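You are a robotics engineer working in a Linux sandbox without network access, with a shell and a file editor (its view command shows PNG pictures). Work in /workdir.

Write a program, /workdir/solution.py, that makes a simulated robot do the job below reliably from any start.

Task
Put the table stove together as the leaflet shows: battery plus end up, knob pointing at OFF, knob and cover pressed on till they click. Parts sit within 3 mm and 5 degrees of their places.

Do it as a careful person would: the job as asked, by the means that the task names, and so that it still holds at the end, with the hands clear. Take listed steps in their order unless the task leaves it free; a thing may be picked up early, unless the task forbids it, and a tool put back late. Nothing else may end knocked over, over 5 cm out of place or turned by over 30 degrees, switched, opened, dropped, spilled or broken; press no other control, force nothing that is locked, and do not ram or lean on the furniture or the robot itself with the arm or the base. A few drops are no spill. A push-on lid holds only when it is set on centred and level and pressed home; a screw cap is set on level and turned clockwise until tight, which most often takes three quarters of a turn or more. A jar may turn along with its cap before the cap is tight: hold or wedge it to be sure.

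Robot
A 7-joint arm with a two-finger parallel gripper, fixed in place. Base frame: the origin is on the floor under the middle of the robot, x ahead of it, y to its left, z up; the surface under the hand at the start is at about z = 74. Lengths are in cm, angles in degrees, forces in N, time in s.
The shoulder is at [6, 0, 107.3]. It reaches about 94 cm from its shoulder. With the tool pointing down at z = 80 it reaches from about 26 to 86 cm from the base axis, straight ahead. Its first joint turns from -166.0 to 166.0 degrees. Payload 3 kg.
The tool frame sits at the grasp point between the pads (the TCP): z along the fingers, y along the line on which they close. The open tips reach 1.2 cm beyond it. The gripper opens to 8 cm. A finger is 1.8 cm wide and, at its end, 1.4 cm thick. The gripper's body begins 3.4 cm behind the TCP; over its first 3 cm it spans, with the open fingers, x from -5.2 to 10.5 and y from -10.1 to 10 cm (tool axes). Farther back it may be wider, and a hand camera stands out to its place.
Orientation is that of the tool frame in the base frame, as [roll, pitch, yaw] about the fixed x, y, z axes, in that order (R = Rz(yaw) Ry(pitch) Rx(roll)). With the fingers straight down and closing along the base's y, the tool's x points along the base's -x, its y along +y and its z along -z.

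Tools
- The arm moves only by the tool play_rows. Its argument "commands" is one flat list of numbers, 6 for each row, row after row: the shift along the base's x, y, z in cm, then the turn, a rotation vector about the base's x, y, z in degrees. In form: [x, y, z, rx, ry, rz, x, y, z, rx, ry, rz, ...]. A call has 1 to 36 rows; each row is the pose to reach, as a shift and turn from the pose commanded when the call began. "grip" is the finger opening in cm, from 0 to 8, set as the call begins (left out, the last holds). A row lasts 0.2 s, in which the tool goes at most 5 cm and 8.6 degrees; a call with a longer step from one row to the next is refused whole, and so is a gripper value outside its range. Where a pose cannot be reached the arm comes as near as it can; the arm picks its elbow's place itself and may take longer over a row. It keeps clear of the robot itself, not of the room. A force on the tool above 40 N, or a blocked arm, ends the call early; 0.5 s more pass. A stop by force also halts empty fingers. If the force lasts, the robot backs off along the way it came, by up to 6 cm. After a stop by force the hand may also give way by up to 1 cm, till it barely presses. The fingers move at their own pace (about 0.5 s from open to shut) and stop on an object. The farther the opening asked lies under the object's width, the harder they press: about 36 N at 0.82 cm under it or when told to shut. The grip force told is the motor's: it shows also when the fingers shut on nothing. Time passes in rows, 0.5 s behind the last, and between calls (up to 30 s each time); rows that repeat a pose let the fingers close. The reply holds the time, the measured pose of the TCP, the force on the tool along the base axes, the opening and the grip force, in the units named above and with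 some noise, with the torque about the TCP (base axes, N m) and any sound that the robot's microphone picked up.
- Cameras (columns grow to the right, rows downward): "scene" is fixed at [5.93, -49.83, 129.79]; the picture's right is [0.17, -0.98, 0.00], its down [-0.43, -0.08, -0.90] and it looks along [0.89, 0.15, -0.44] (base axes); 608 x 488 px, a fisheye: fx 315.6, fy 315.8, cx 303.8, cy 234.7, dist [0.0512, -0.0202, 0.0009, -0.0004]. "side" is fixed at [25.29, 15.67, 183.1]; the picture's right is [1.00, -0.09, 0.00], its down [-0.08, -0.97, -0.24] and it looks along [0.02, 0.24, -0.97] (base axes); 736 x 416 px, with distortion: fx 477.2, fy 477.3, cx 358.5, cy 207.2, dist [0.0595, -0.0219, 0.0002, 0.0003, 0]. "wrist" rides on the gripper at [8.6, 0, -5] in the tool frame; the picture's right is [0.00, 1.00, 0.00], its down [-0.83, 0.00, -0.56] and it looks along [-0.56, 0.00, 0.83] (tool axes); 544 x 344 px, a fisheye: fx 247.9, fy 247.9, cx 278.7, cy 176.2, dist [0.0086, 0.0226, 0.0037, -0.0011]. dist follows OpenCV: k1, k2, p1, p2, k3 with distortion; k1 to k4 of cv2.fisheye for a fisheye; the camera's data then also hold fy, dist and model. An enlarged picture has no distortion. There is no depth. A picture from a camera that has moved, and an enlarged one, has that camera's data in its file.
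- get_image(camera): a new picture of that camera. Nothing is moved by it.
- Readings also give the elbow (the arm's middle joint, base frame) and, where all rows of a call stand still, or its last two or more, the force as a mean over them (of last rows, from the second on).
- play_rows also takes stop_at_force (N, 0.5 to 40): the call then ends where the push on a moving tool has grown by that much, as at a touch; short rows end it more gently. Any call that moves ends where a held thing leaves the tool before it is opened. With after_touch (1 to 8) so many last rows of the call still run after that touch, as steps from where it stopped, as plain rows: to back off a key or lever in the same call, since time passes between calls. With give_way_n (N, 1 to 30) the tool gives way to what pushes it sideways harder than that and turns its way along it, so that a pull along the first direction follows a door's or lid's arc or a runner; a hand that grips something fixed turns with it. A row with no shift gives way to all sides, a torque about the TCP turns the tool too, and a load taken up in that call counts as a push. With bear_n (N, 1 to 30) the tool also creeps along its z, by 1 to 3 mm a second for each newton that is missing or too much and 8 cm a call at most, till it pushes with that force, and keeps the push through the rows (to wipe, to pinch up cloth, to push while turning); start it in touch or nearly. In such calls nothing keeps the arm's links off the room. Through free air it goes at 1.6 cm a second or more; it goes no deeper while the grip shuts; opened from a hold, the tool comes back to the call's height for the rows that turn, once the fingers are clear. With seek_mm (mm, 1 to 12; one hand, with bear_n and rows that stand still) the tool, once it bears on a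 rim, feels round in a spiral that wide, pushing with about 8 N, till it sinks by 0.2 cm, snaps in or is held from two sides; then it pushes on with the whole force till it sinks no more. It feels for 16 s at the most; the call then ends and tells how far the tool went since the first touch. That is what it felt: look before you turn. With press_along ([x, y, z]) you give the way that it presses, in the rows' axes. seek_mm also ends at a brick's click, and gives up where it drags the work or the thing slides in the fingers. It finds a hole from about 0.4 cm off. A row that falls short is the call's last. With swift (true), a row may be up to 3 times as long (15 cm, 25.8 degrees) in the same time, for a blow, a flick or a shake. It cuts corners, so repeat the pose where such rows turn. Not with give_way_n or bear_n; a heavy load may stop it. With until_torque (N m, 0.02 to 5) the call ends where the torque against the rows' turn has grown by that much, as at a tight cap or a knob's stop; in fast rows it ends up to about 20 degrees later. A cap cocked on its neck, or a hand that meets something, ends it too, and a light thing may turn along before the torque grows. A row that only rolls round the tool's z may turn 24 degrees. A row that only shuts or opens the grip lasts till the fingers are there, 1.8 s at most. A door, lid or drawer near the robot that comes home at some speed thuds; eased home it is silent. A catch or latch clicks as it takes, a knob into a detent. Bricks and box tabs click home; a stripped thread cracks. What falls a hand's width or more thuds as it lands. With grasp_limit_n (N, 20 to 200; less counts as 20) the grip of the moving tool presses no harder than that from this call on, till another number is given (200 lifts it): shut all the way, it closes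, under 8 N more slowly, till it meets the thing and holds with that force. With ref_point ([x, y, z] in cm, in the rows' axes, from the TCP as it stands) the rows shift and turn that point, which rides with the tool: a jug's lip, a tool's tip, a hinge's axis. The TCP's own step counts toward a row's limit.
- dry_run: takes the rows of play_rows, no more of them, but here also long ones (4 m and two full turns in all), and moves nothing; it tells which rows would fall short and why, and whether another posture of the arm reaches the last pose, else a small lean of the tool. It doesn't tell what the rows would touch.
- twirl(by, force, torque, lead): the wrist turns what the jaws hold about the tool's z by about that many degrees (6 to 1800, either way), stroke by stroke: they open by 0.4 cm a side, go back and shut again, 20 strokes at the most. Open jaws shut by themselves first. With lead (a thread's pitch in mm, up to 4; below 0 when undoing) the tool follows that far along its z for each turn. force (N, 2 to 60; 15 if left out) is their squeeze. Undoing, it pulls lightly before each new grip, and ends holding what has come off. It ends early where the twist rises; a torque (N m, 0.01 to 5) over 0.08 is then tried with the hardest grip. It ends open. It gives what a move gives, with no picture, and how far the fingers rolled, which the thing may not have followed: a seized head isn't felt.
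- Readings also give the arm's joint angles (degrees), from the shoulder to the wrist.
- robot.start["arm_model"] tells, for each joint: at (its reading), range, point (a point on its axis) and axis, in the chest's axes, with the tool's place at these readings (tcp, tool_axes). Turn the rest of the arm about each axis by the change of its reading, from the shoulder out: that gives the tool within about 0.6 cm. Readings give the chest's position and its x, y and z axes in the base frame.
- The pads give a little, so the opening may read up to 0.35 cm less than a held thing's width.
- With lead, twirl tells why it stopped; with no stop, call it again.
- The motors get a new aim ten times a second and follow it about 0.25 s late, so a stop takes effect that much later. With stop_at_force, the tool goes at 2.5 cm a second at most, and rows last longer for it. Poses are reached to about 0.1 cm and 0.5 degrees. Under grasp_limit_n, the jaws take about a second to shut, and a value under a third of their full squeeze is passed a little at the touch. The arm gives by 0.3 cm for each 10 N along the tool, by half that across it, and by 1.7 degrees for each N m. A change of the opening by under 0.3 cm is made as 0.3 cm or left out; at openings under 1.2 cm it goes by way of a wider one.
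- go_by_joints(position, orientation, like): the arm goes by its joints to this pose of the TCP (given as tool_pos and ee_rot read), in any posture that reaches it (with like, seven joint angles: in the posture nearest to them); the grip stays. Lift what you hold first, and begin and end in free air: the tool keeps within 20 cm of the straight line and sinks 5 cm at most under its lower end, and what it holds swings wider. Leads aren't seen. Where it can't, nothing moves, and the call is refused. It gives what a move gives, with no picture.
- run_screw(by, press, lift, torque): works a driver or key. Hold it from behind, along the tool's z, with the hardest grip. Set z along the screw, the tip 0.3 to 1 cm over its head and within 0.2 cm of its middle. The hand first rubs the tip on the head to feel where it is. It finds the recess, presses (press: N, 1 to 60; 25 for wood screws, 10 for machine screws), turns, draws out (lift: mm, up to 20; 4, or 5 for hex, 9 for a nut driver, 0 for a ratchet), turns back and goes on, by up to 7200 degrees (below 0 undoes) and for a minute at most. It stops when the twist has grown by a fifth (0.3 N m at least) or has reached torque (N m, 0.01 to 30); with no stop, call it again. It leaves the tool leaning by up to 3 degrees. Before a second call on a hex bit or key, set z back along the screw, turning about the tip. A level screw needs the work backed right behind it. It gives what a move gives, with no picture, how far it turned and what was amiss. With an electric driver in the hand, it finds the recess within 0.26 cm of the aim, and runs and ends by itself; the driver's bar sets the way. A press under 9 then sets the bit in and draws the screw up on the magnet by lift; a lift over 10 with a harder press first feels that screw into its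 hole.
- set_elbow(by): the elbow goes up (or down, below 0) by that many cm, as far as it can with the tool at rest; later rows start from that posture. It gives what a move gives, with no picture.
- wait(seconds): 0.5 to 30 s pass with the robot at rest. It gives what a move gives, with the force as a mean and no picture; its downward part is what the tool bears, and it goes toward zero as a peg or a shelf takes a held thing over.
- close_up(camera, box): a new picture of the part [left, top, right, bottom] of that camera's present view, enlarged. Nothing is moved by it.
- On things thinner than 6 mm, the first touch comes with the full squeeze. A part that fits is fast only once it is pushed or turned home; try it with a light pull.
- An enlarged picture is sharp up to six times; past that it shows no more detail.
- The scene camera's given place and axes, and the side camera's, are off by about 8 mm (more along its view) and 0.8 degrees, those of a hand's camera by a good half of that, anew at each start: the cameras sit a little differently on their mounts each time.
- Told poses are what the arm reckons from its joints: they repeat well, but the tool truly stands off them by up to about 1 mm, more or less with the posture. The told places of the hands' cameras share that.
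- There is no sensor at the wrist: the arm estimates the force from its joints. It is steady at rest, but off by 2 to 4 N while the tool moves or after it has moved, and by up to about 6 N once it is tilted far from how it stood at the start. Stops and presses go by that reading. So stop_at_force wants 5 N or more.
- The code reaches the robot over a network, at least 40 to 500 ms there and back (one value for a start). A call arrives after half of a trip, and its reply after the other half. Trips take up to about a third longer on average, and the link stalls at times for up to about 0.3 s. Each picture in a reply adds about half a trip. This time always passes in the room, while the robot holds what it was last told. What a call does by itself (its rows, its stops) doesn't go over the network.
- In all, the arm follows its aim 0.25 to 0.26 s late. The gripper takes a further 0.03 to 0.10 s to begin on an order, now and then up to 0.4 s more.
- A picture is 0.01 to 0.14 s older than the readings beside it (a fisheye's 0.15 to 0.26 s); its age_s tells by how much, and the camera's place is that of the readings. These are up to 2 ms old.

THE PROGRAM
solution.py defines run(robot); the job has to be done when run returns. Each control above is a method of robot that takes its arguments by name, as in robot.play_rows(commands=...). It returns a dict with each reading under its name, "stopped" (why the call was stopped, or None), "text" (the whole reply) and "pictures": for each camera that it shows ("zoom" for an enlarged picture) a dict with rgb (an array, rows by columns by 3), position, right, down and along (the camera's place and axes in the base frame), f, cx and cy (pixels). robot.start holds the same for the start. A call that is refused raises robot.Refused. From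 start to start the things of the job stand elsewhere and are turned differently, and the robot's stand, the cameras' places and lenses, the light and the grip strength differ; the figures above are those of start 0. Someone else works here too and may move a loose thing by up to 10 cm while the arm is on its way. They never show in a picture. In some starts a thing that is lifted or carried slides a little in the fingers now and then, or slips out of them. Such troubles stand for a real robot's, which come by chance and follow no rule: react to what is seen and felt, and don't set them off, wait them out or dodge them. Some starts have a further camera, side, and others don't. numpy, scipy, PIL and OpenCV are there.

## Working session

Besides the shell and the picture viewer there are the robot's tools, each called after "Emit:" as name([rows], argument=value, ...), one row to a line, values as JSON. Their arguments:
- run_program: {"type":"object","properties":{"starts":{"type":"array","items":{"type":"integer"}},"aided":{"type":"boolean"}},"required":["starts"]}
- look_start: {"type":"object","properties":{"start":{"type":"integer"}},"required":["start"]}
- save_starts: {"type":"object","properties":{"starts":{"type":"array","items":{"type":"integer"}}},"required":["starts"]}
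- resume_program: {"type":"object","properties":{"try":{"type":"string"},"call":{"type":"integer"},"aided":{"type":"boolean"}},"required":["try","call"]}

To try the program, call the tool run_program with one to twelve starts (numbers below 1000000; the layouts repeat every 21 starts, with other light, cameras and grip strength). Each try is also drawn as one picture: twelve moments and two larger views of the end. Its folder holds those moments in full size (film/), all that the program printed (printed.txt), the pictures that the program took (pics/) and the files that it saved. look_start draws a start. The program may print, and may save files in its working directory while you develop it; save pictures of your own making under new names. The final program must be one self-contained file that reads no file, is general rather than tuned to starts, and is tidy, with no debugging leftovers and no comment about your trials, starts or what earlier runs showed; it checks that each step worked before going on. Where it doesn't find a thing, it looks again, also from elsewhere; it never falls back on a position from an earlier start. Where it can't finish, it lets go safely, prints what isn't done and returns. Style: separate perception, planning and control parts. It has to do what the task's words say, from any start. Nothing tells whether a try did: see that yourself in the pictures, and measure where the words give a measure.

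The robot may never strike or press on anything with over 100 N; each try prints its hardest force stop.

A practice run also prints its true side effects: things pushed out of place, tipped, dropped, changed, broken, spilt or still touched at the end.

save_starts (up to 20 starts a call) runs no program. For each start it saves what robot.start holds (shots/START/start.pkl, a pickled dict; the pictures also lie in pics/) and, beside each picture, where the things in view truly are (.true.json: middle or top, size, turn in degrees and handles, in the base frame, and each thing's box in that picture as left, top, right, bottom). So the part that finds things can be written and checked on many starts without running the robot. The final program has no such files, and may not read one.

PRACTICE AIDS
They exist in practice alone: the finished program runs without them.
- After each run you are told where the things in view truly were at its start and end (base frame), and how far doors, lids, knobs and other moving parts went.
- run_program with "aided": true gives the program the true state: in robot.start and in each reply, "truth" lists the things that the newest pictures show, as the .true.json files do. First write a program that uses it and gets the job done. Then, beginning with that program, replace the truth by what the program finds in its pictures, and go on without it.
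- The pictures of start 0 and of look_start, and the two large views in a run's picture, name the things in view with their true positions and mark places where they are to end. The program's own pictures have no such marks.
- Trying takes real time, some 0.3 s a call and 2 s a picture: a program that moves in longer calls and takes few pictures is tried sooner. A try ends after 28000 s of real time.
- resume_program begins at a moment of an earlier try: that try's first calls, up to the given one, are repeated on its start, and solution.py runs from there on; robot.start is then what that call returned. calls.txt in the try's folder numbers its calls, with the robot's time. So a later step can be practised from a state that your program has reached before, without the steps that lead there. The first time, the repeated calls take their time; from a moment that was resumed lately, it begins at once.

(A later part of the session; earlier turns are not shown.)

```bash
cd /workdir/dev && wc -l src/*.py && cat x_opt.py && cat build.sh && cat src/55*.py
```

```text
    19 src/00_head.py
   290 src/10_geometry.py
   148 src/20_models.py
   172 src/30_vision.py
   407 src/40_search.py
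    95 src/45_camera.py
    73 src/50_kinematics.py
   173 src/55_steps.py
   277 src/60_planner.py
   120 src/70_arm.py
   305 src/80_scout.py
   229 src/90_job.py
  2308 total
_DROPS = {s: .5 for s in LEANS}
#!/bin/bash
# usage: build.sh [extra files]; concatenates the sources
cd /workdir; cat dev/src/*.py "$@" > solution.py; python -c "import ast;ast.parse(open('solution.py').read())" && wc -l solution.py
# ======================================================================================
# Planning, part 2: the leaflet's steps and the ways to hold each part
# ======================================================================================


@dataclass(eq=False)
class Step:
    """A part and its seat in the frame of a base; it enters the seat depth above its end."""

    shape: Shape
    seat: np.ndarray
    depth: float
    pressed: bool = False
    clicks: bool = False
    topples: bool = False
    base: Shape = STOVE


STEPS = [
    Step(IGNITER, raised(frame(SPARK_SOCKET), 0.4), 1.4),
    Step(PROBE, raised(frame(PROBE_SOCKET), 0.4), 1.4),
    Step(HEAD, frame(Z * 0.4), 1.6),
    Step(PAN, frame(), 0.4),
    Step(RING, frame(Z * 3.8), 1.2),
    Step(CAP, frame(Z * 3.8), 1.2, pressed=True),
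    *(Step(FIN, pose, 1.58, topples=True) for pose in SLOTS),
    Step(BATTERY, raised(frame(WELL), -3.8), 5.2, pressed=True),
    Step(COVER, frame(WELL), 1.4, pressed=True, clicks=True),
    Step(KNOB, raised(frame(STEM, Z * 90), 0.2), 1.1, pressed=True, clicks=True),
]

# All seats that a part can stand on, for instance to be gripped anew.
SEATS = STEPS + [Step(FIN, pose, 1.4, base=STAND) for pose in HOLDERS]
SEATS += [replace(step, seat=step.seat @ frame(turn=Z * 180)) for step in SEATS if step.shape is FIN]


def spread_for(width, play):
    """The opening that leaves play at each side of a part."""
    return float(np.clip(width + 2 * play, 1.5, 8))


@dataclass(eq=False)
class Grip:
    """The tool's pose in the frame of a part, the part's width there, and what speaks against it.

    A hand that comes askew, by a motion given in its own frame, turns the part as it closes.
    """

    tool: np.ndarray
    width: float
    cost: float
    shallow: bool = False
    skew: np.ndarray = field(default_factory=frame)

    @property
    def approach(self):
        return self.tool @ self.skew

    def opening(self, play):
        return spread_for(self.width, play + norm(turn_between(self.tool, self.approach)) / 45)


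def grips(tips, width, cost=0.0, at=(0, 0), headings=(0,)):
    """Grips from above at several pitches, with the fingertips reaching down to the height tips."""
    found = []
    for pitch in range(-40, 31, 10):
        height = tips + 1.2 * np.cos(np.radians(pitch)) + 0.9 * abs(np.sin(np.radians(pitch)))
        found += [Grip(tool_pose((*at, height), heading, pitch), width, cost + abs(pitch) / 25)
                  for heading in headings]
    return found


GRIPS = {
    IGNITER: grips(1.75, 1.2) + grips(3.85, 0.24, 4),
    PROBE: grips(1.75, 1.2) + grips(3.8, 0.6, 4),
    HEAD: grips(1.9, 5.4) + grips(3.55, 2.8, 2),
    PAN: grips(0.8, 0.3, 0, (7.29, 0), (90, -90)) + grips(1.15, 0.3, 1, (7.29, 0), (90, -90)),
    RING: grips(0.25, 5.8),
    CAP: grips(1.42, 2.4),
    FIN: grips(5.55, 6.6, 0, (2.1, 0), (90, -90)) + grips(5.0, 0.5, 8, (0.3, 0), (0, 180)),
    BATTERY: grips(4.6, 3.3),
    COVER: grips(0.9, 5.0),
    KNOB: grips(0.25, 4.0, headings=range(0, 360, 15)),
}

# Where a fallen part can be pinched: a point, the closing line (None: any diameter), width and cost.
PINCHES = {
    IGNITER: [(Z * 2.4, None, 1.2, 0), (Z * 2.9, None, 1.2, 0.3), (Z * 2.25, Z, 4.5, 4)],
    PROBE: [(Z * 2.4, None, 1.2, 0), (Z * 2.9, None, 1.2, 0.3), (Z * 2.4, Z, 4.8, 4)],
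    HEAD: [(Z * 2.75, None, 5.4, 0), (Z * 4.1, None, 2.8, 2), (Z * 0.7, None, 2.15, 2), (Z * 2.3, Z, 4.6, 4)],
    PAN: [],
    RING: [(Z * 0.55, None, 5.8, 0)],
    CAP: [(Z * 1.65, None, 2.4, 0), (Z * 0.5, None, 1.05, 2), (Z * 1.18, Z, 2.35, 4)],
    FIN: [((0, 0, 4.4), X, 2.4, 0), ((2.1, 0, 6.65), X, 6.6, 1.5), ((0, 0, 2.5), X, 2.4, 1), ((0, 0, 0.9), X, 2.4, 2),
          ((3, 0, 6.7), Z, 1.4, 3), ((4.5, 0, 6.8), Z, 1.05, 4), ((0.3, 0, 3.7), Z, 7.4, 3),
          ((0, 0, 6.5), Y, 0.5, 4), ((4.3, 0, 6.9), Y, 0.5, 4), ((0, 0, 3.5), Y, 0.5, 4), ((0, 0, 0.9), Y, 0.5, 4)],
    BATTERY: [(Z * 4.0, None, 3.3, 0), (Z * 5.0, None, 3.3, 0.5), (Z * 2.5, None, 3.3, 0), (Z * 1.2, None, 3.3, 0.5),
              (Z * 3.07, Z, 6.15, 4)],
    COVER: [(Z * 1.8, None, 5.0, 0)],
    KNOB: [(Z * 0.65, None, 4.0, 0), (Z * 1.8, X, 4.0, 0.5), (Z * 2.1, Y, 0.94, 2)],
}
PAD = lattice(np.linspace(-0.9, 0.9, 37), [0], np.linspace(-0.6, 1.2, 37))
SPINS = [frame(turn=Z * angle) for angle in range(0, 360, 15)]
PITCHED = np.array([tool_pose((0, 0, 0), 0, pitch) for pitch in range(-180, 180)])


def equivalents(shape, pose):
    """The poses in which a part looks as it does in this one."""
    return np.array([pose @ spin for spin in SPINS] if is_round(shape) else [pose])


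def way_out(tool):
    """The steepest direction in which open fingers can leave a part."""
    return unit(Z - tool[..., :3, 1] * tool[..., 2:3, 1])


def grips_for(part):
    """The usual grips, and for a part that is not upright those that suit the way it lies."""
    found = list(GRIPS[part.shape])
    if not is_round(part.shape) and lean_of(part.pose) <= 12:
        slants = np.degrees([np.arcsin((part.pose @ grip.tool)[2, 1]) for grip in found])
        found = [replace(grip, skew=frame(turn=X * slant)) for grip, slant in zip(found, slants)]
    for point, line, width, cost in PINCHES[part.shape] if lean_of(part.pose) > 12 else ():
        line = unit(np.cross(part.pose[:3, 2] + X * 1e-6, Z)) if line is None else part.pose[:3, :3] @ line
        up = unit(Z - line * line[2])
        for side, pitch, depth in lattice((1, -1), range(-60, 46, 5), (1.2, 0.8, 0.48, 0.16)) if up[2] > 0.7 else ():
            tool = np.eye(4)
            tool[:3, :3] = np.column_stack([np.cross(up, line * side), line * side, -up])
            tool = tool @ frame(turn=-Y * pitch)
            pad = apply(tool, PAD)
            spot = pad[abs(pad @ up - (pad @ up).min() - depth) < 0.06].mean(0)
            tool = inverse(part.pose) @ shifted(tool, apply(part.pose, point) - spot)
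            found.append(Grip(tool, width, cost + 0.4 / depth + (pitch / 45) ** 2, depth < 0.3))
    return found


def askew_grips(part):
    """Grips for a tight place: at a slant for a part that stands, with a twist for one that lies."""
    if lean_of(part.pose) <= 12:
        return [replace(grip, tool=frame(turn=Z * spin) @ grip.tool, skew=frame(turn=X * slant),
                        cost=grip.cost + abs(slant) / 10)
                for grip in GRIPS[part.shape] if is_round(part.shape) and grip.cost < 2
                for spin, slant in lattice((0, 5, 10), span(20, 10))]
    found = []
    for grip in grips_for(part):
        up = (part.pose @ grip.tool)[2, :3]
        found += [replace(grip, skew=frame(Z, up * twist) @ frame(-Z), cost=grip.cost + abs(twist) / 8)
                  for twist in (-36, -24, -12, 12, 24, 36) if grip.width < 3.5 and up[2] < -0.85]
    return found


def tumbles(shape, poses):
    """How a part tumbles when it is let go on the table in each of a full circle of poses, a degree apart.

    Returns for each the lean at which it is likely to come to rest, and how far its weight sinks.
    """
    heights = (poses[:, 2, :3] @ (WEIGHTS[shape] - shape.hull).T).max(1)
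    rests = heights <= np.minimum(np.roll(heights, 1), np.roll(heights, -1))
    around = (np.arange(360)[:, None] + np.arange(-180, 180)) % 360
    level = heights[around[:, 178:183]].max(1, keepdims=True)
    valleys = np.cumsum(heights[around] > level, axis=1)
    reached = rests[around] & (valleys == valleys[:, 180:181])
    leans = (lean_of(poses)[around] * reached).max(1)
    return leans[around[:, 176:185]].mean(1), heights - np.where(reached, heights[around], level).min(1)


def offset_from(part, seat):
    """How far a part's foot or middle is from where it would be on its seat, and how far it is turned."""
    pose = inverse(seat) @ part.pose
    distance = max(norm(apply(pose, point) - point) for point in (np.zeros(3), part.shape.middle))
    return distance, lean_of(pose) if is_round(part.shape) else norm(turn_between(np.eye(4), pose))
```

```bash
cd /workdir/dev && cat src/60*.py
```

```text
# ======================================================================================
# Planning, part 3: grasps, view points and ways that keep clear of everything
# ======================================================================================

LEAST_GAPS = np.array([0.07] * 2 + [0.2] * 2 + [0.25] * 6)
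EASY_GAPS = np.array([0.5] * 2 + [1.0] * 2 + [2.5] * 6)
NO_WAY = 1000.0
HOVER = 8.0


class Setback(Exception):
    """Something did not go as planned; the step may be tried again."""


class Impasse(Exception):
    """The job cannot be finished."""


@dataclass
class Landing:
    """The pose that a held part is to take, on a step's seat or on the table.

    The fingers open to opening when the part is short of that pose.
    """

    pose: np.ndarray
    opening: float
    short: float = 0.0
    step: Step = None


class Planner:
    def __init__(self, kinematics, world):
        self.kinematics, self.world = kinematics, world
        self.forget_setbacks()

    def forget_setbacks(self):
        """Tool poses that have failed are shunned, and a bump makes the planner wary, till a step is done."""
        self.shunned, self.wary = [], False

    def room_gap(self, points):
        """How far points are from the table top, the wall and the robot's own column."""
        gaps = np.minimum(points[..., 2] - TABLE, self.kinematics.radius(points) - 12)
        table = self.world.table
        return np.minimum(gaps, table.half[0] - 1.5 - apply(inverse(table.pose), points)[..., 0]) if table else gaps

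    def room_gaps(self, tools, opening):
        """For each tool pose the gap between each box of the hand and the room."""
        corners = np.einsum("tij,bcj->tbci", tools[:, :3, :3], hand_corners(opening))
        return self.room_gap(corners + tools[:, None, None, :3, 3]).min(2)

    def hand_gaps(self, tool, opening, things):
        """The gap at each box of the hand: a row for the room and one for each thing close by."""
        boxes, back = hand_boxes(opening), inverse(tool)
        middles, halves = boxes.mean(2), np.ptp(boxes, axis=2) / 2
        corners = apply(tool, hand_corners(opening))
        rows = [self.room_gap(corners).min(1)]
        low, high = corners.min((0, 1)) - 3, corners.max((0, 1)) + 3
        for thing in things:
            if norm(thing.middle - np.clip(thing.middle, low, high)) < thing.shape.reach:
                skin = thing.skin(1.0 if thing.shape is LEAFLET else 0.45)
                skin = apply(back, skin[skin[:, 2] > low[2]])
                skin = skin[(abs(skin - (2.7, 0, -10)) < (11, 14.5, 14)).all(1)].astype(np.float32)
                if len(skin):
                    beyond = np.maximum(abs(skin[:, None] - np.float32(middles)) - np.float32(halves), 0)
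                    rows.append(np.sqrt(np.einsum("ijk,ijk->ij", beyond, beyond).min(0)) - (thing.shape is LEAFLET))
        return np.array(rows)

    def reach_costs(self, tools):
        """What speaks against each tool pose on the part of the arm's joints and links."""
        joints, room = self.kinematics.solve(tools)
        _, axes, places = self.kinematics.forward(joints)
        knuckles = places[:, 5:6] + axes[:, 5:6] * [[-6], [6]]
        links = np.concatenate([np.linspace(places[:, 3], places[:, 5], 6, axis=1), knuckles], 1)
        free = self.room_gap(links[:, 4:]).min(1) > 7
        leaflet = self.world.get(LEAFLET)
        if leaflet:
            free &= KDTree(leaflet.skin(2.0)).query(links, distance_upper_bound=9)[0].min(1) > 8
        folded = np.maximum(joints[:, 3] - 144, 0) / 8
        return np.where(free & (room > 3), 3 * np.maximum(1 - room / 25, 0) ** 2 + folded ** 2, NO_WAY)

    def best_station(self, tools, opening, things, biases=0.0, bound=NO_WAY):
        """Of poses for the tool to come down to, the cost and the number of the best one under bound."""
        costs = 8 * abs(tools[:, 2, 1]) + abs(self.kinematics.roll(tools) + 20) / 400 + biases
        for other in self.shunned:
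            costs += [2.0 * is_near(tool, other, 3, 20) for tool in tools]
        costs[(tools[:, 2, 2] > -0.2) | (abs(tools[:, 2, 1]) > 0.72)] = NO_WAY
        costs[(self.room_gaps(tools, opening) < LEAST_GAPS).any(1)] = NO_WAY
        hovers, some, best = tools.copy(), costs < bound, (bound, None)
        hovers[:, :3, 3] += way_out(tools) * HOVER
        if some.any():
            costs[some] += self.reach_costs(np.concatenate([tools[some], hovers[some]])).reshape(2, -1).max(0)
        for number in np.argsort(costs):
            crowding = 0.0
            for share in (0, 0.25, 0.55, 1):
                if costs[number] + crowding < best[0]:
                    gaps = self.hand_gaps(blend(tools[number], hovers[number], share), opening, things)
                    squeeze = (np.maximum(1 - gaps / EASY_GAPS, 0) ** 3).max(1).sum() * 3
                    crowding = max(crowding, squeeze if (gaps >= LEAST_GAPS).all() else NO_WAY)
            if costs[number] + crowding < best[0]:
                best = costs[number] + crowding, number
        return best

    def seat(self, step):
        return self.world.get(step.base).pose @ step.seat

    def free_seats(self, part, reach=np.inf):
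        """The seats within reach of a part on which no other part of its kind stands."""
        twins = [other.pose for other in self.world.certain(part).things if other.shape is part.shape]
        poses = {step: self.seat(step) for step in SEATS if step.shape is part.shape}
        return [step for step, pose in poses.items() if not any(is_near(twin, pose, 1, 181) for twin in twins)
                and norm((apply(pose, part.shape.middle) - part.middle)[:2]) < reach]

    def seating(self, part, grip, steps, bound=NO_WAY):
        """The cost of bringing a held part to one of some seats, and how to (None if there is no way under bound)."""
        others, best = self.world.without(part), (bound, None)
        for step, short, play in product(steps, (0, 0.35, 0.7, 1.6, 2.6), (0.45, 0.2)):
            extra, opening = 6 * short / step.depth + 2 * (play < 0.3), spread_for(grip.width, play)
            if short <= max(step.depth - 0.45, 0) and extra < best[0]:
                poses = equivalents(part.shape, self.seat(step))
                tools = raised(poses @ grip.tool, short + 0.1)
                cost, number = self.best_station(tools, opening, others, extra, best[0])
                if number is not None:
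                    best = cost, Landing(poses[number], opening, short, step)
        return best

    def parking(self, part, grip, place, bound=NO_WAY):
        """Like seating, for setting a part down at a place on the table, so that it ends as upright as may be."""
        held, tools = inverse(grip.tool), PITCHED.copy()
        poses = tools @ held
        leans, falls = tumbles(part.shape, poses)
        tools[:, :2, 3] -= (poses @ (*part.shape.middle, 1))[:, :2]
        tools[:, 2, 3] -= (poses[:, 2, :3] @ part.shape.hull.T).min(1) + poses[:, 2, 3]
        some, opening = slice(100, 235, 3), spread_for(grip.width, 0.9)
        tools = np.concatenate([shifted(spin @ tools[some], place) for spin in SPINS[::2]])
        biases = np.tile((leans / 6 + 3 * falls)[some], len(SPINS[::2]))
        cost, number = self.best_station(raised(tools, 0.1), opening, self.world.without(part), biases, bound)
        return cost, None if number is None else Landing(tools[number] @ held, opening)

    def free_place(self, part):
        """A place on the table with much room round it, well within reach and not far from the part."""
        places = self.world.table.places(2.0, 8)
        taken = KDTree(np.vstack([thing.skin(1.0)[:, :2] for thing in self.world.without(part)]))
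        worth = np.minimum(taken.query(places[:, :2])[0], 17) + np.minimum(self.world.table.inset(places), 14)
        worth -= np.maximum(abs(self.kinematics.radius(places) - 52) - 10, 0) / 2
        return places[(worth - norm(places - part.middle, axis=1) / 25).argmax()]

    def destinations(self, part, step):
        """Where a part may go, best first: to its own seat, or for a better grip to another one or to the table."""
        return (self.seating, [step]), (self.seating, self.free_seats(part)), (self.parking, self.free_place(part))

    def landing(self, part, grip, step):
        """Where to take a held part."""
        return next(filter(None, (plan(part, grip, goal)[1] for plan, goal in self.destinations(part, step))), None)

    def takings(self, part, choices):
        """For each of the grips that there is room for: its cost, itself, the part's matching pose, the opening."""
        poses, options = equivalents(part.shape, part.pose), []
        for grip in choices:
            best, tools = (NO_WAY,), poses @ grip.approach
            for play, extra in ((0.9, 0), (0.4, 1), (0.2, 3)):
                cost, number = self.best_station(tools, grip.opening(play), self.world.things, extra + grip.cost, best[0])
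                if number is not None:
                    best = cost, grip, poses[number], grip.opening(play)
            if best[0] < NO_WAY:
                options.append(best)
        return sorted(options, key=lambda option: option[0])

    def grasp(self, part, step):
        """The grip, the part's matching pose and the opening that serve best to bring it on its way."""
        options = self.takings(part, grips_for(part)) or self.takings(part, askew_grips(part))
        for plan, goal in self.destinations(part, step):
            best = NO_WAY, None
            for cost, *option in options:
                if cost < best[0]:
                    more, landing = plan(part, option[0], goal, best[0] - cost)
                    best = (cost + more, option) if landing else best
            if best[1]:
                return best[1]
        raise Setback(f"there is no room to take the {part.shape.name}")

    def pressing(self, part, seat):
        """A tool pose in which the shut fingers stand on top of a part on its seat."""
        choices = grips(part.shape.skin(1.0)[:, 2].max(), 0, headings=range(0, 360, 15))
        tools = seat @ np.array([grip.tool for grip in choices])
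        number = self.best_station(tools, 0, self.world.without(part), [2 * grip.cost for grip in choices])[1]
        if number is None:
            raise Setback(f"there is no room to press on the {part.shape.name}")
        return tools[number]

    def unloading(self, part, tool):
        """The tool's pose, moved to a free place and as far down as the hand can go."""
        place = self.free_place(part)
        goal = frame(turn=Z * (self.kinematics.azimuth(place) - self.kinematics.azimuth(tool[:3, 3]))) @ tool
        goal[:3, 3] = place
        return raised(goal, 0.3 - self.room_gaps(goal[None], 8).min())

    def view_point(self, points, distance, mount, earlier):
        """A tool pose from which the camera sees the points, from another side than the earlier views."""
        target, tools, biases = points.mean(0), [], []
        things = self.world.without(self.world.held)
        for extra, swing, pitch in lattice((0, 8, 16), span(160, 20), (-25, -10, 10, 25)):
            tool = tool_pose((0, 0, 0), self.kinematics.azimuth(target) + swing, pitch)
            tools.append(shifted(tool, target - apply(tool @ mount, Z * (distance + extra))))
            apart = min([norm((tool @ mount)[:3, 2] - unit(target - view.eye)) for view in earlier], default=1)
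            biases.append(extra / 8 + abs(swing) / 90 + abs(pitch + 10) / 30 + 10 * max(0.55 - apart, 0))
        costs, best = self.reach_costs(np.array(tools)) + biases, (NO_WAY, None)
        for number in np.argsort(costs):
            if costs[number] < best[0] and self.hand_gaps(tools[number], 8, things).min() > 2.5:
                eye = (tools[number] @ mount)[:3, 3]
                cost = costs[number] + 6 * np.any([thing.hides(points, eye) for thing in things], axis=0).mean()
                best = (cost, tools[number]) if cost < best[0] else best
        if best[1] is None:
            raise Setback("there is no place to look from")
        return best[1]

    def hub(self, pose, height):
        """A tool pose between the robot and the given one, where the hand has room to turn."""
        return tool_pose(self.kinematics.place(self.kinematics.azimuth(pose[:3, 3]), 46, height), heading_of(pose))

    def route(self, start, end, opening):
        """The way to end, if need be by way of places where the hand has room to turn."""
        body = hand_skin(round(opening, 1))
        if self.world.held:
            body = np.vstack([body, apply(inverse(start), self.world.held.skin(0.6))])
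        for stops in ([start, end], [start, self.hub(start, TABLE + 25), self.hub(end, TABLE + 25), end]):
            legs = [self.way(*ends, body, opening) for ends in zip(stops, stops[1:])]
            if all(leg is not None for leg in legs):
                return np.concatenate(legs)
        raise Setback("there is no clear way")

    def way(self, start, end, body, opening):
        """Tool poses up from start and across to end, or to above end where things close by are tall.

        A part is carried low and away from the table's edges. The empty hand, which goes fast,
        stays over everything that someone might have pushed into its way.
        """
        load = self.world.held
        things = self.world.without(load)
        under = Relief(things, 2)
        around = Relief([thing for thing in things if thing.shape is not LEAFLET], 12)
        aside = unit(np.cross(Z, (end - start)[:3, 3])) * min(norm((end - start)[:2, 3]) / 25, 1)
        options = []
        for bow in span(20, 5):
            tools = self.crossing(start, end, TABLE, bow * aside)
            tools[:, 2, 3] = 0
            points = [apply(tool, body) for tool in tools]
            heights = np.array([(under.at(some) - some[:, 2]).max() for some in points])
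            if not load or self.wary:
                hang = np.array([-some[:, 2].min() for some in points])
                heights = np.maximum(heights, np.maximum(around.at(tools[:, :3, 3]), TABLE + 4) + hang)
            heights = np.array([start[2, 3], *(heights + 1.5), end[2, 3]])
            heights = np.max([heights[:-2], heights[1:-1], heights[2:]], axis=0)
            tools[:, 2, 3] = np.minimum(np.maximum.accumulate(heights), np.maximum.accumulate(heights[::-1])[::-1])
            brink = np.maximum(1 - self.world.table.inset(tools[:, :3, 3]) / 15, 0).mean() if load else 0
            if self.room_gaps(tools[1:], opening).min() > 0.2:
                options.append((-tools[:, 2, 3].mean() - abs(bow) / 8 - 12 * brink, tools))
        for _, tools in best_first(options):
            if self.reach_costs(tools[1:]).max() < NO_WAY:
                return tools
        return None

    def crossing(self, start, end, height, bow):
        """Poses from over start to over end, no lower than height, bulging sideways by bow."""
        kinematics, ends = self.kinematics, np.array([start, end])
        rolls, places = kinematics.roll(ends), np.maximum(ends[:, :3, 3], (-np.inf, -np.inf, height))
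        leans = [frame(turn=-Z * heading_of(pose)) @ pose for pose in ends]
        count = int(max((norm(places[1] - places[0]) + norm(bow)) / 2.5, np.ptp(rolls) / 6, norm(turn_between(*leans)) / 6)) + 2
        tools = []
        for share in np.linspace(0, 1, count):
            place = places[0] + share * (places[1] - places[0]) + 4 * share * (1 - share) * bow
            heading = kinematics.azimuth(place) - rolls[0] - share * (rolls[1] - rolls[0])
            tools.append(frame(turn=Z * heading) @ blend(*leans, share))
            tools[-1][:3, 3] = place
        return np.array(tools)
```

```bash
cd /workdir/dev && cat src/80*.py
```

```text
# ======================================================================================
# Looking round: perception that needs the arm to move
# ======================================================================================

UPRIGHT = np.eye(4)
LOOSE_PARTS = (PAN, RING, BATTERY, CAP, COVER, KNOB, HEAD, PROBE, IGNITER)

# The likeness under which a thing is surely gone, from which it is where it was expected, from
# which it counts as found anew, and from which it needs no second look.
GONE, THERE, FOUND, SURE = 0.16, 0.28, 0.4, 0.56

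# How far a thing may be off, along and about the axes of the tool or of its place.
IN_HAND = (0.8, 0.04, 0.8, 7, 14, 7)
SWUNG_IN_HAND = (2.0, 0.04, 2.0, 3, 80, 4)
ON_SEAT = (0.06, 0.06, 0.8, 4, 4, 8)
ASKEW_ON_SEAT = (0.06, 0.06, 1.8, 15, 15, 20)
NUDGED = (1.5, 1.5, 0.15, 0.15, 0.15, 4)


class Scout:
    """Finds the things and keeps the world up to date."""

    def __init__(self, arm, camera, planner, world):
        self.arm, self.camera, self.planner, self.world = arm, camera, planner, world
        self.kinematics = planner.kinematics
        self.measured = set()

    def mind_posture(self):
        """Brings an elbow that has swung aside back up, and unwinds an arm that has wound itself up."""
        arm = self.arm
        if arm.swivel > 35:
            arm.raise_elbow()
        if arm.swivel > 70:
            arm.rise_to(TABLE + 30)
            goal = self.planner.hub(arm.tool, TABLE + 34)
            arm.change_posture(goal, self.kinematics.solve([goal])[0][0])

    def travel(self, goal):
        """Goes to a pose, or to above it where tall things are near; a held part goes slowly."""
        self.mind_posture()
        way = self.planner.route(self.arm.aim, goal, self.arm.opening)
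        try:
            self.arm.go(way, **({"stop_at_force": 10} if self.world.held else {}))
        except Setback:
            self.planner.wary |= bool(self.world.held)
            raise

    def stand_at(self, azimuth, radius):
        """Goes high over everything to a place from which the camera looks outward."""
        goal = tool_pose(self.kinematics.place(azimuth, radius, TABLE + 38), azimuth)
        middle = (self.arm.aim + goal)[:3, 3] / 2
        bow = heading_vector(self.kinematics.azimuth(middle)) * max(radius - self.kinematics.radius(middle), 0)
        self.arm.go(self.planner.crossing(self.arm.aim, goal, TABLE + 31, bow))

    def find_stove(self, radius):
        ahead = self.kinematics.azimuth(self.arm.tool[:3, 3])
        for swing in (0, -25, 25, -50, 50, -70, 70):
            self.stand_at(ahead + swing, radius)
            view, = self.camera.take(self.camera.whole)
            places = self.kinematics.place(ahead + swing, 55, TABLE + PLATE) + lattice(*[span(42, 0.3)] * 2, [0])
            for _, base in hunt([view], BURNER_BASE, [UPRIGHT], places, 0.3, self.world)[:2]:
                turns, everywhere = spun(STOVE, UPRIGHT, 0.6), np.ones_like(view.rgb[..., 0])
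                for _, pose in sweep(view, STOVE, turns, base.pose[None, :3, 3], 0.5, view.directions, everywhere):
                    stove = Thing(STOVE, pose)
                    if fit([view], stove, [], (1, 1, 0.5, 0.5, 0.5, 2)) > 0.5:
                        return stove
        raise Setback("the stove is nowhere to be seen")

    def panorama(self, radius):
        """Wide and sharp views of the whole table, and the stove; the camera's place is measured on the way."""
        camera, wide, sharp = self.camera, [], []
        stove = self.find_stove(radius)
        in_camera, tool = inverse(self.arm.tool @ camera.mount) @ stove.pose, self.arm.tool
        for azimuth in self.kinematics.azimuth(stove.middle) + np.linspace(-52, 48, 6):
            self.stand_at(azimuth, radius)
            whole, *halves = camera.take(camera.whole, camera.box(0, -19, 21.5), camera.box(0, 12, 18.5))
            wide, sharp = wide + [whole], sharp + halves
        pad_view = overlaid(wide)
        for _ in range(2):
            mount = mount_from_pads(pad_view)
            for view in [pad_view, *wide, *sharp]:
                view.set_mount(mount)
        pose = tool @ mount @ in_camera
        stove.pose = frame((*pose[:2, 3], TABLE + PLATE), Z * bearing(pose[:3, 0]))
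        for reaches in ((14, 8), (4, 2)):
            camera.mount = calibrate(pad_view, wide + sharp, stove, reaches)
        return wide, sharp, stove

    def survey(self):
        """Finds the table and all things on it; those that don't show clearly are noted as doubtful."""
        world = self.world
        for radius in (36.0, 41.0, 32.0):
            wide, sharp, stove = self.panorama(radius)
            if fit(wide + sharp, stove, []) > 0.55:
                break
        else:
            raise Setback("the pictures of the stove do not agree")
        world.table = table = find_table(wide, self.kinematics.shoulder)
        world.things.append(stove)
        stand = self.enter(wide, STAND, spun(STAND, UPRIGHT, 0.6), table.places(0.6, 6), 0.6)
        world.things += [Thing(FIN, stand.pose @ holder) for holder in HOLDERS]
        facing = spun(LEAFLET, UPRIGHT, 1.2, bearing(table.pose[:3, 0]) - 90, 40)
        self.enter(wide, LEAFLET, facing, table.places(1.0, 8), 1.0)
        for shape in LOOSE_PARTS:
            rests = [UPRIGHT] if is_round(shape) else spun(shape, UPRIGHT, 0.6)
            self.enter(sharp + wide if shape is PAN else sharp, shape, rests, world.vacant(table.places(0.2)), 0.2)

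    def enter(self, views, shape, rests, places, step):
        """Adds the best match for a shape to the world."""
        found = hunt(views, shape, rests, places, step, self.world)
        worth, thing = found[0] if found else (0.0, Thing(shape, self.world.table.pose))
        self.world.things.append(thing)
        if worth < FOUND:
            self.world.doubt(thing)
        return thing

    def expect(self, thing, likeness, least=THERE):
        if likeness < least:
            self.world.doubt(thing)
            raise Setback(f"the {thing.shape.name} is not where it was")

    def look_at(self, part):
        """Measures a resting part from where the hand is."""
        views = self.camera.take(self.camera.box_round(part.skin(1.0), 1.2))
        spin = 0.01 if is_round(part.shape) and abs(part.pose[2, 2]) > 0.99 else 12
        play, expected = (1.2, 1.2, 0.04, 0.1, 0.1, spin), part.pose
        likeness = track(views, part, self.world.certain(part).things, play, frame(part.middle))
        part.pose = part.pose if likeness >= THERE else expected
        self.expect(part, likeness)

    def look_in_hand(self):
        """Measures the held part; tells whether it could be made out."""
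        part, tool = self.world.held, self.arm.tool
        expected = part.pose
        for margin, play, least in ((1.2, IN_HAND, FOUND), (3.0, SWUNG_IN_HAND, THERE)):
            if track(self.camera.take(self.camera.box_round(part.skin(1.0), margin)), part,
                     self.world.certain(part).things, play, tool) > least:
                return True
            part.pose = expected
        return False

    def fit_base(self, base, views, centre):
        """Fits the stove or the stand so that it is most exact at centre; returns its likeness."""
        trial = replace(base)
        likeness = track(views, trial, self.world.certain().without(base), NUDGED, frame(centre))
        if likeness >= THERE:
            self.world.move(base, trial.pose)
        return likeness

    def look_at_seat(self, step):
        base, camera = self.world.get(step.base), self.camera
        centre = apply(base.pose, (*step.seat[:2, 3], 1))
        self.expect(base, self.fit_base(base, camera.take(camera.whole, camera.box_round(centre, 5.5)), centre))

    def look_on_seat(self, part):
        """Measures a part that was just put on the stove; tells whether it shows there."""
        stove, camera = self.world.get(STOVE), self.camera
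        views = camera.take(camera.box_round(part.skin(1.0), 2.0), camera.whole)
        self.expect(stove, self.fit_base(stove, views, part.pose[:3, 3]))
        return track(views[:1], part, self.world.certain(part).things, ON_SEAT) > THERE

    def neighbours(self, views, part):
        """Yields the things round a part that should show well in the views."""
        for thing in self.world.certain(part).things:
            if norm((thing.middle - part.middle)[:2]) < thing.shape.reach + 14:
                shares = [sighting.share for sighting in sightings_of(views, thing, self.world.without(thing))]
                if max(shares, default=0) > (0.7 if thing.shape in LEANS else 0.25):
                    yield thing

    def check_surroundings(self, part):
        """Makes sure that the things which show round a part are still where they were."""
        views, world = self.camera.take(self.camera.whole), self.world
        for thing in self.neighbours(views, part):
            if thing not in [*self.measured, *world.riders(world.get(STOVE))]:
                self.expect(thing, fit(views, replace(thing), world.without(thing)), GONE)

    def check_knocks(self, views, part):
        """Measures anew what a falling part may have shifted or tipped."""
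        for thing in self.neighbours(views, part):
            if thing.shape in (STOVE, STAND):
                likeness = self.fit_base(thing, views, thing.middle)
            elif thing.shape is FIN:
                trial = replace(thing)
                likeness = track(views, trial, self.world.certain(part, thing).things, ASKEW_ON_SEAT)
                thing.pose = trial.pose if likeness > FOUND else thing.pose
            else:
                continue
            if thing not in self.measured:
                self.expect(thing, likeness, GONE)

    def views_of(self, points, distance, margin, earlier=()):
        """Views of some points from two sides, other than those of the earlier views."""
        views = []
        if not self.world.held and self.arm.opening < 7.5:
            self.travel(self.arm.aim)
            self.arm.set_fingers(8)
        for _ in range(2):
            self.travel(self.planner.view_point(thinned(points, 60), distance, self.camera.mount, [*earlier, *views]))
            views += self.camera.take(self.camera.box_round(points, margin))
        return views

    def close_views(self, part, earlier=()):
        """Views of a part from two sides, to which the base that carries it is fitted too."""
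        views = self.views_of(part.skin(1.0), 14 + 1.5 * part.shape.reach, 2.0, earlier)
        for base in self.world.certain().things:
            if base.shape in (STOVE, STAND) and lies_over(base, part.middle):
                self.fit_base(base, views, part.middle)
        return views

    def look_over(self, parts):
        """Measures several parts on the stove in the same views; returns those that show."""
        skin = np.vstack([part.skin(1.0) for part in parts])
        try:
            views = self.views_of(skin, 26, 1.0)
        except Setback:
            return []
        self.fit_base(self.world.get(STOVE), views, skin.mean(0))
        return [part for part in parts if track(views, part, self.world.without(part), ON_SEAT) > FOUND]

    def areas_round(self, thing, step):
        """Yields twice the places round where a thing was, then those of the whole table, piece by piece."""
        table, last = self.world.table, thing.pose[:3, 3]
        places = table.places(step)
        for spot in [last, last, *sorted(table.places(20, 16), key=lambda spot: norm(spot - last))]:
            near = places[norm((places - spot)[:, :2], axis=1) < 14.5]
            if len(near) and self.kinematics.radius(spot) < 98:
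                yield near

    def find_base(self, base):
        """Finds the stove, the stand or the leaflet after it has been pushed along the table."""
        others, rest, views = self.world.certain(base), frame(turn=Z * bearing(base.pose[:3, 0])), []
        for places in self.areas_round(base, 0.5):
            places[:, 2] = TABLE + PLATE * (base.shape is STOVE)
            views = self.views_of(apply(shifted(rest, places.mean(0)), base.shape.skin(2.0)), 42, 10, views)
            found = hunt(views, base.shape, spun(base.shape, rest, 0.5, 0, 45), places, 0.5, others)
            for _, thing in found[:3]:
                change = thing.pose @ inverse(base.pose)
                riders = [Thing(part.shape, change @ part.pose) for part in self.world.riders(base)]
                if fit(views, thing, others.things + riders) > FOUND:
                    return thing.pose
        return None

    def on_seats(self, views, part, reach):
        """Yields (likeness, thing) for a part that sits, well or badly, on each free seat within reach of it."""
        others = self.world.certain(part).things
        for step in self.planner.free_seats(part, reach):
            thing = Thing(step.shape, self.planner.seat(step))
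            track(views, thing, others, np.multiply(ASKEW_ON_SEAT, (1, 1, 1, 1, 1, 0.05 if is_round(part.shape) else 1)))
            yield fit(views, thing, others, (0.15, 0.15, 0.2, 3, 3, 3), (4, 2)), thing

    def find_on_seat(self, part):
        """Finds a part that sits on a seat close to where it was."""
        for step in self.planner.free_seats(part, 2.5)[:1]:
            views = self.close_views(Thing(step.shape, self.planner.seat(step)))
            for likeness, thing in best_first(self.on_seats(views, part, 2.5)):
                if likeness > FOUND:
                    return thing.pose
        return None

    def examine(self, part, thing, guesses):
        """Looks closely at what may be the part, if need be from four sides. Returns (credit, thing)."""
        views, worth = [], FOUND
        while len(views) < 4 and GONE < worth < SURE:
            views += self.close_views(thing, views)
            near = thing.middle + lattice(*[span(2, 0.25)] * 2, [0])
            worth, thing = find_part(views, part.shape, near, [thing.pose, *guesses], self.world.certain(part))[0]
        return worth, thing

    def find_loose(self, part):
        """Finds a part wherever and however it lies."""
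        views, best = [], (THERE, None)
        for places in self.areas_round(part, 0.25):
            views = self.views_of(self.world.certain().supported(places), 30, part.shape.reach / 2, views)
            self.check_knocks(views, part)
            guesses = [thing.pose for _, thing in self.on_seats(views, part, 10)]
            found, examined = find_part(views, part.shape, places, guesses, self.world.certain(part)), []
            for promise, thing in found[:6]:
                if promise > 0.7 * best[0] and all(norm(thing.middle - spot) > 2 for spot in examined):
                    examined.append(thing.middle)
                    guesses = [other.pose for _, other in found if norm(other.middle - thing.middle) < 2][1:4]
                    worth, thing = self.examine(part, thing, guesses)
                    best = (worth, thing.pose) if worth > best[0] else best
                if best[0] >= SURE:
                    break
            if best[0] > FOUND:
                break
        return best[1]

    def find_again(self, thing):
        self.world.doubt(thing)
        pose = self.find_on_seat(thing) if thing.shape in LEANS else self.find_base(thing)
        if pose is None and thing.shape in LEANS:
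            pose = self.find_loose(thing)
        if pose is None:
            raise Impasse(f"the {thing.shape.name} is nowhere to be seen")
        self.world.move(thing, pose)
        self.world.doubtful.remove(thing)
        self.measured.add(thing)

    def clear_doubts(self):
        """Finds the doubtful things: the large ones first, and of equal ones the last that was missed."""
        while self.world.doubtful:
            self.find_again(max(reversed(self.world.doubtful), key=lambda thing: thing.shape.reach))
```

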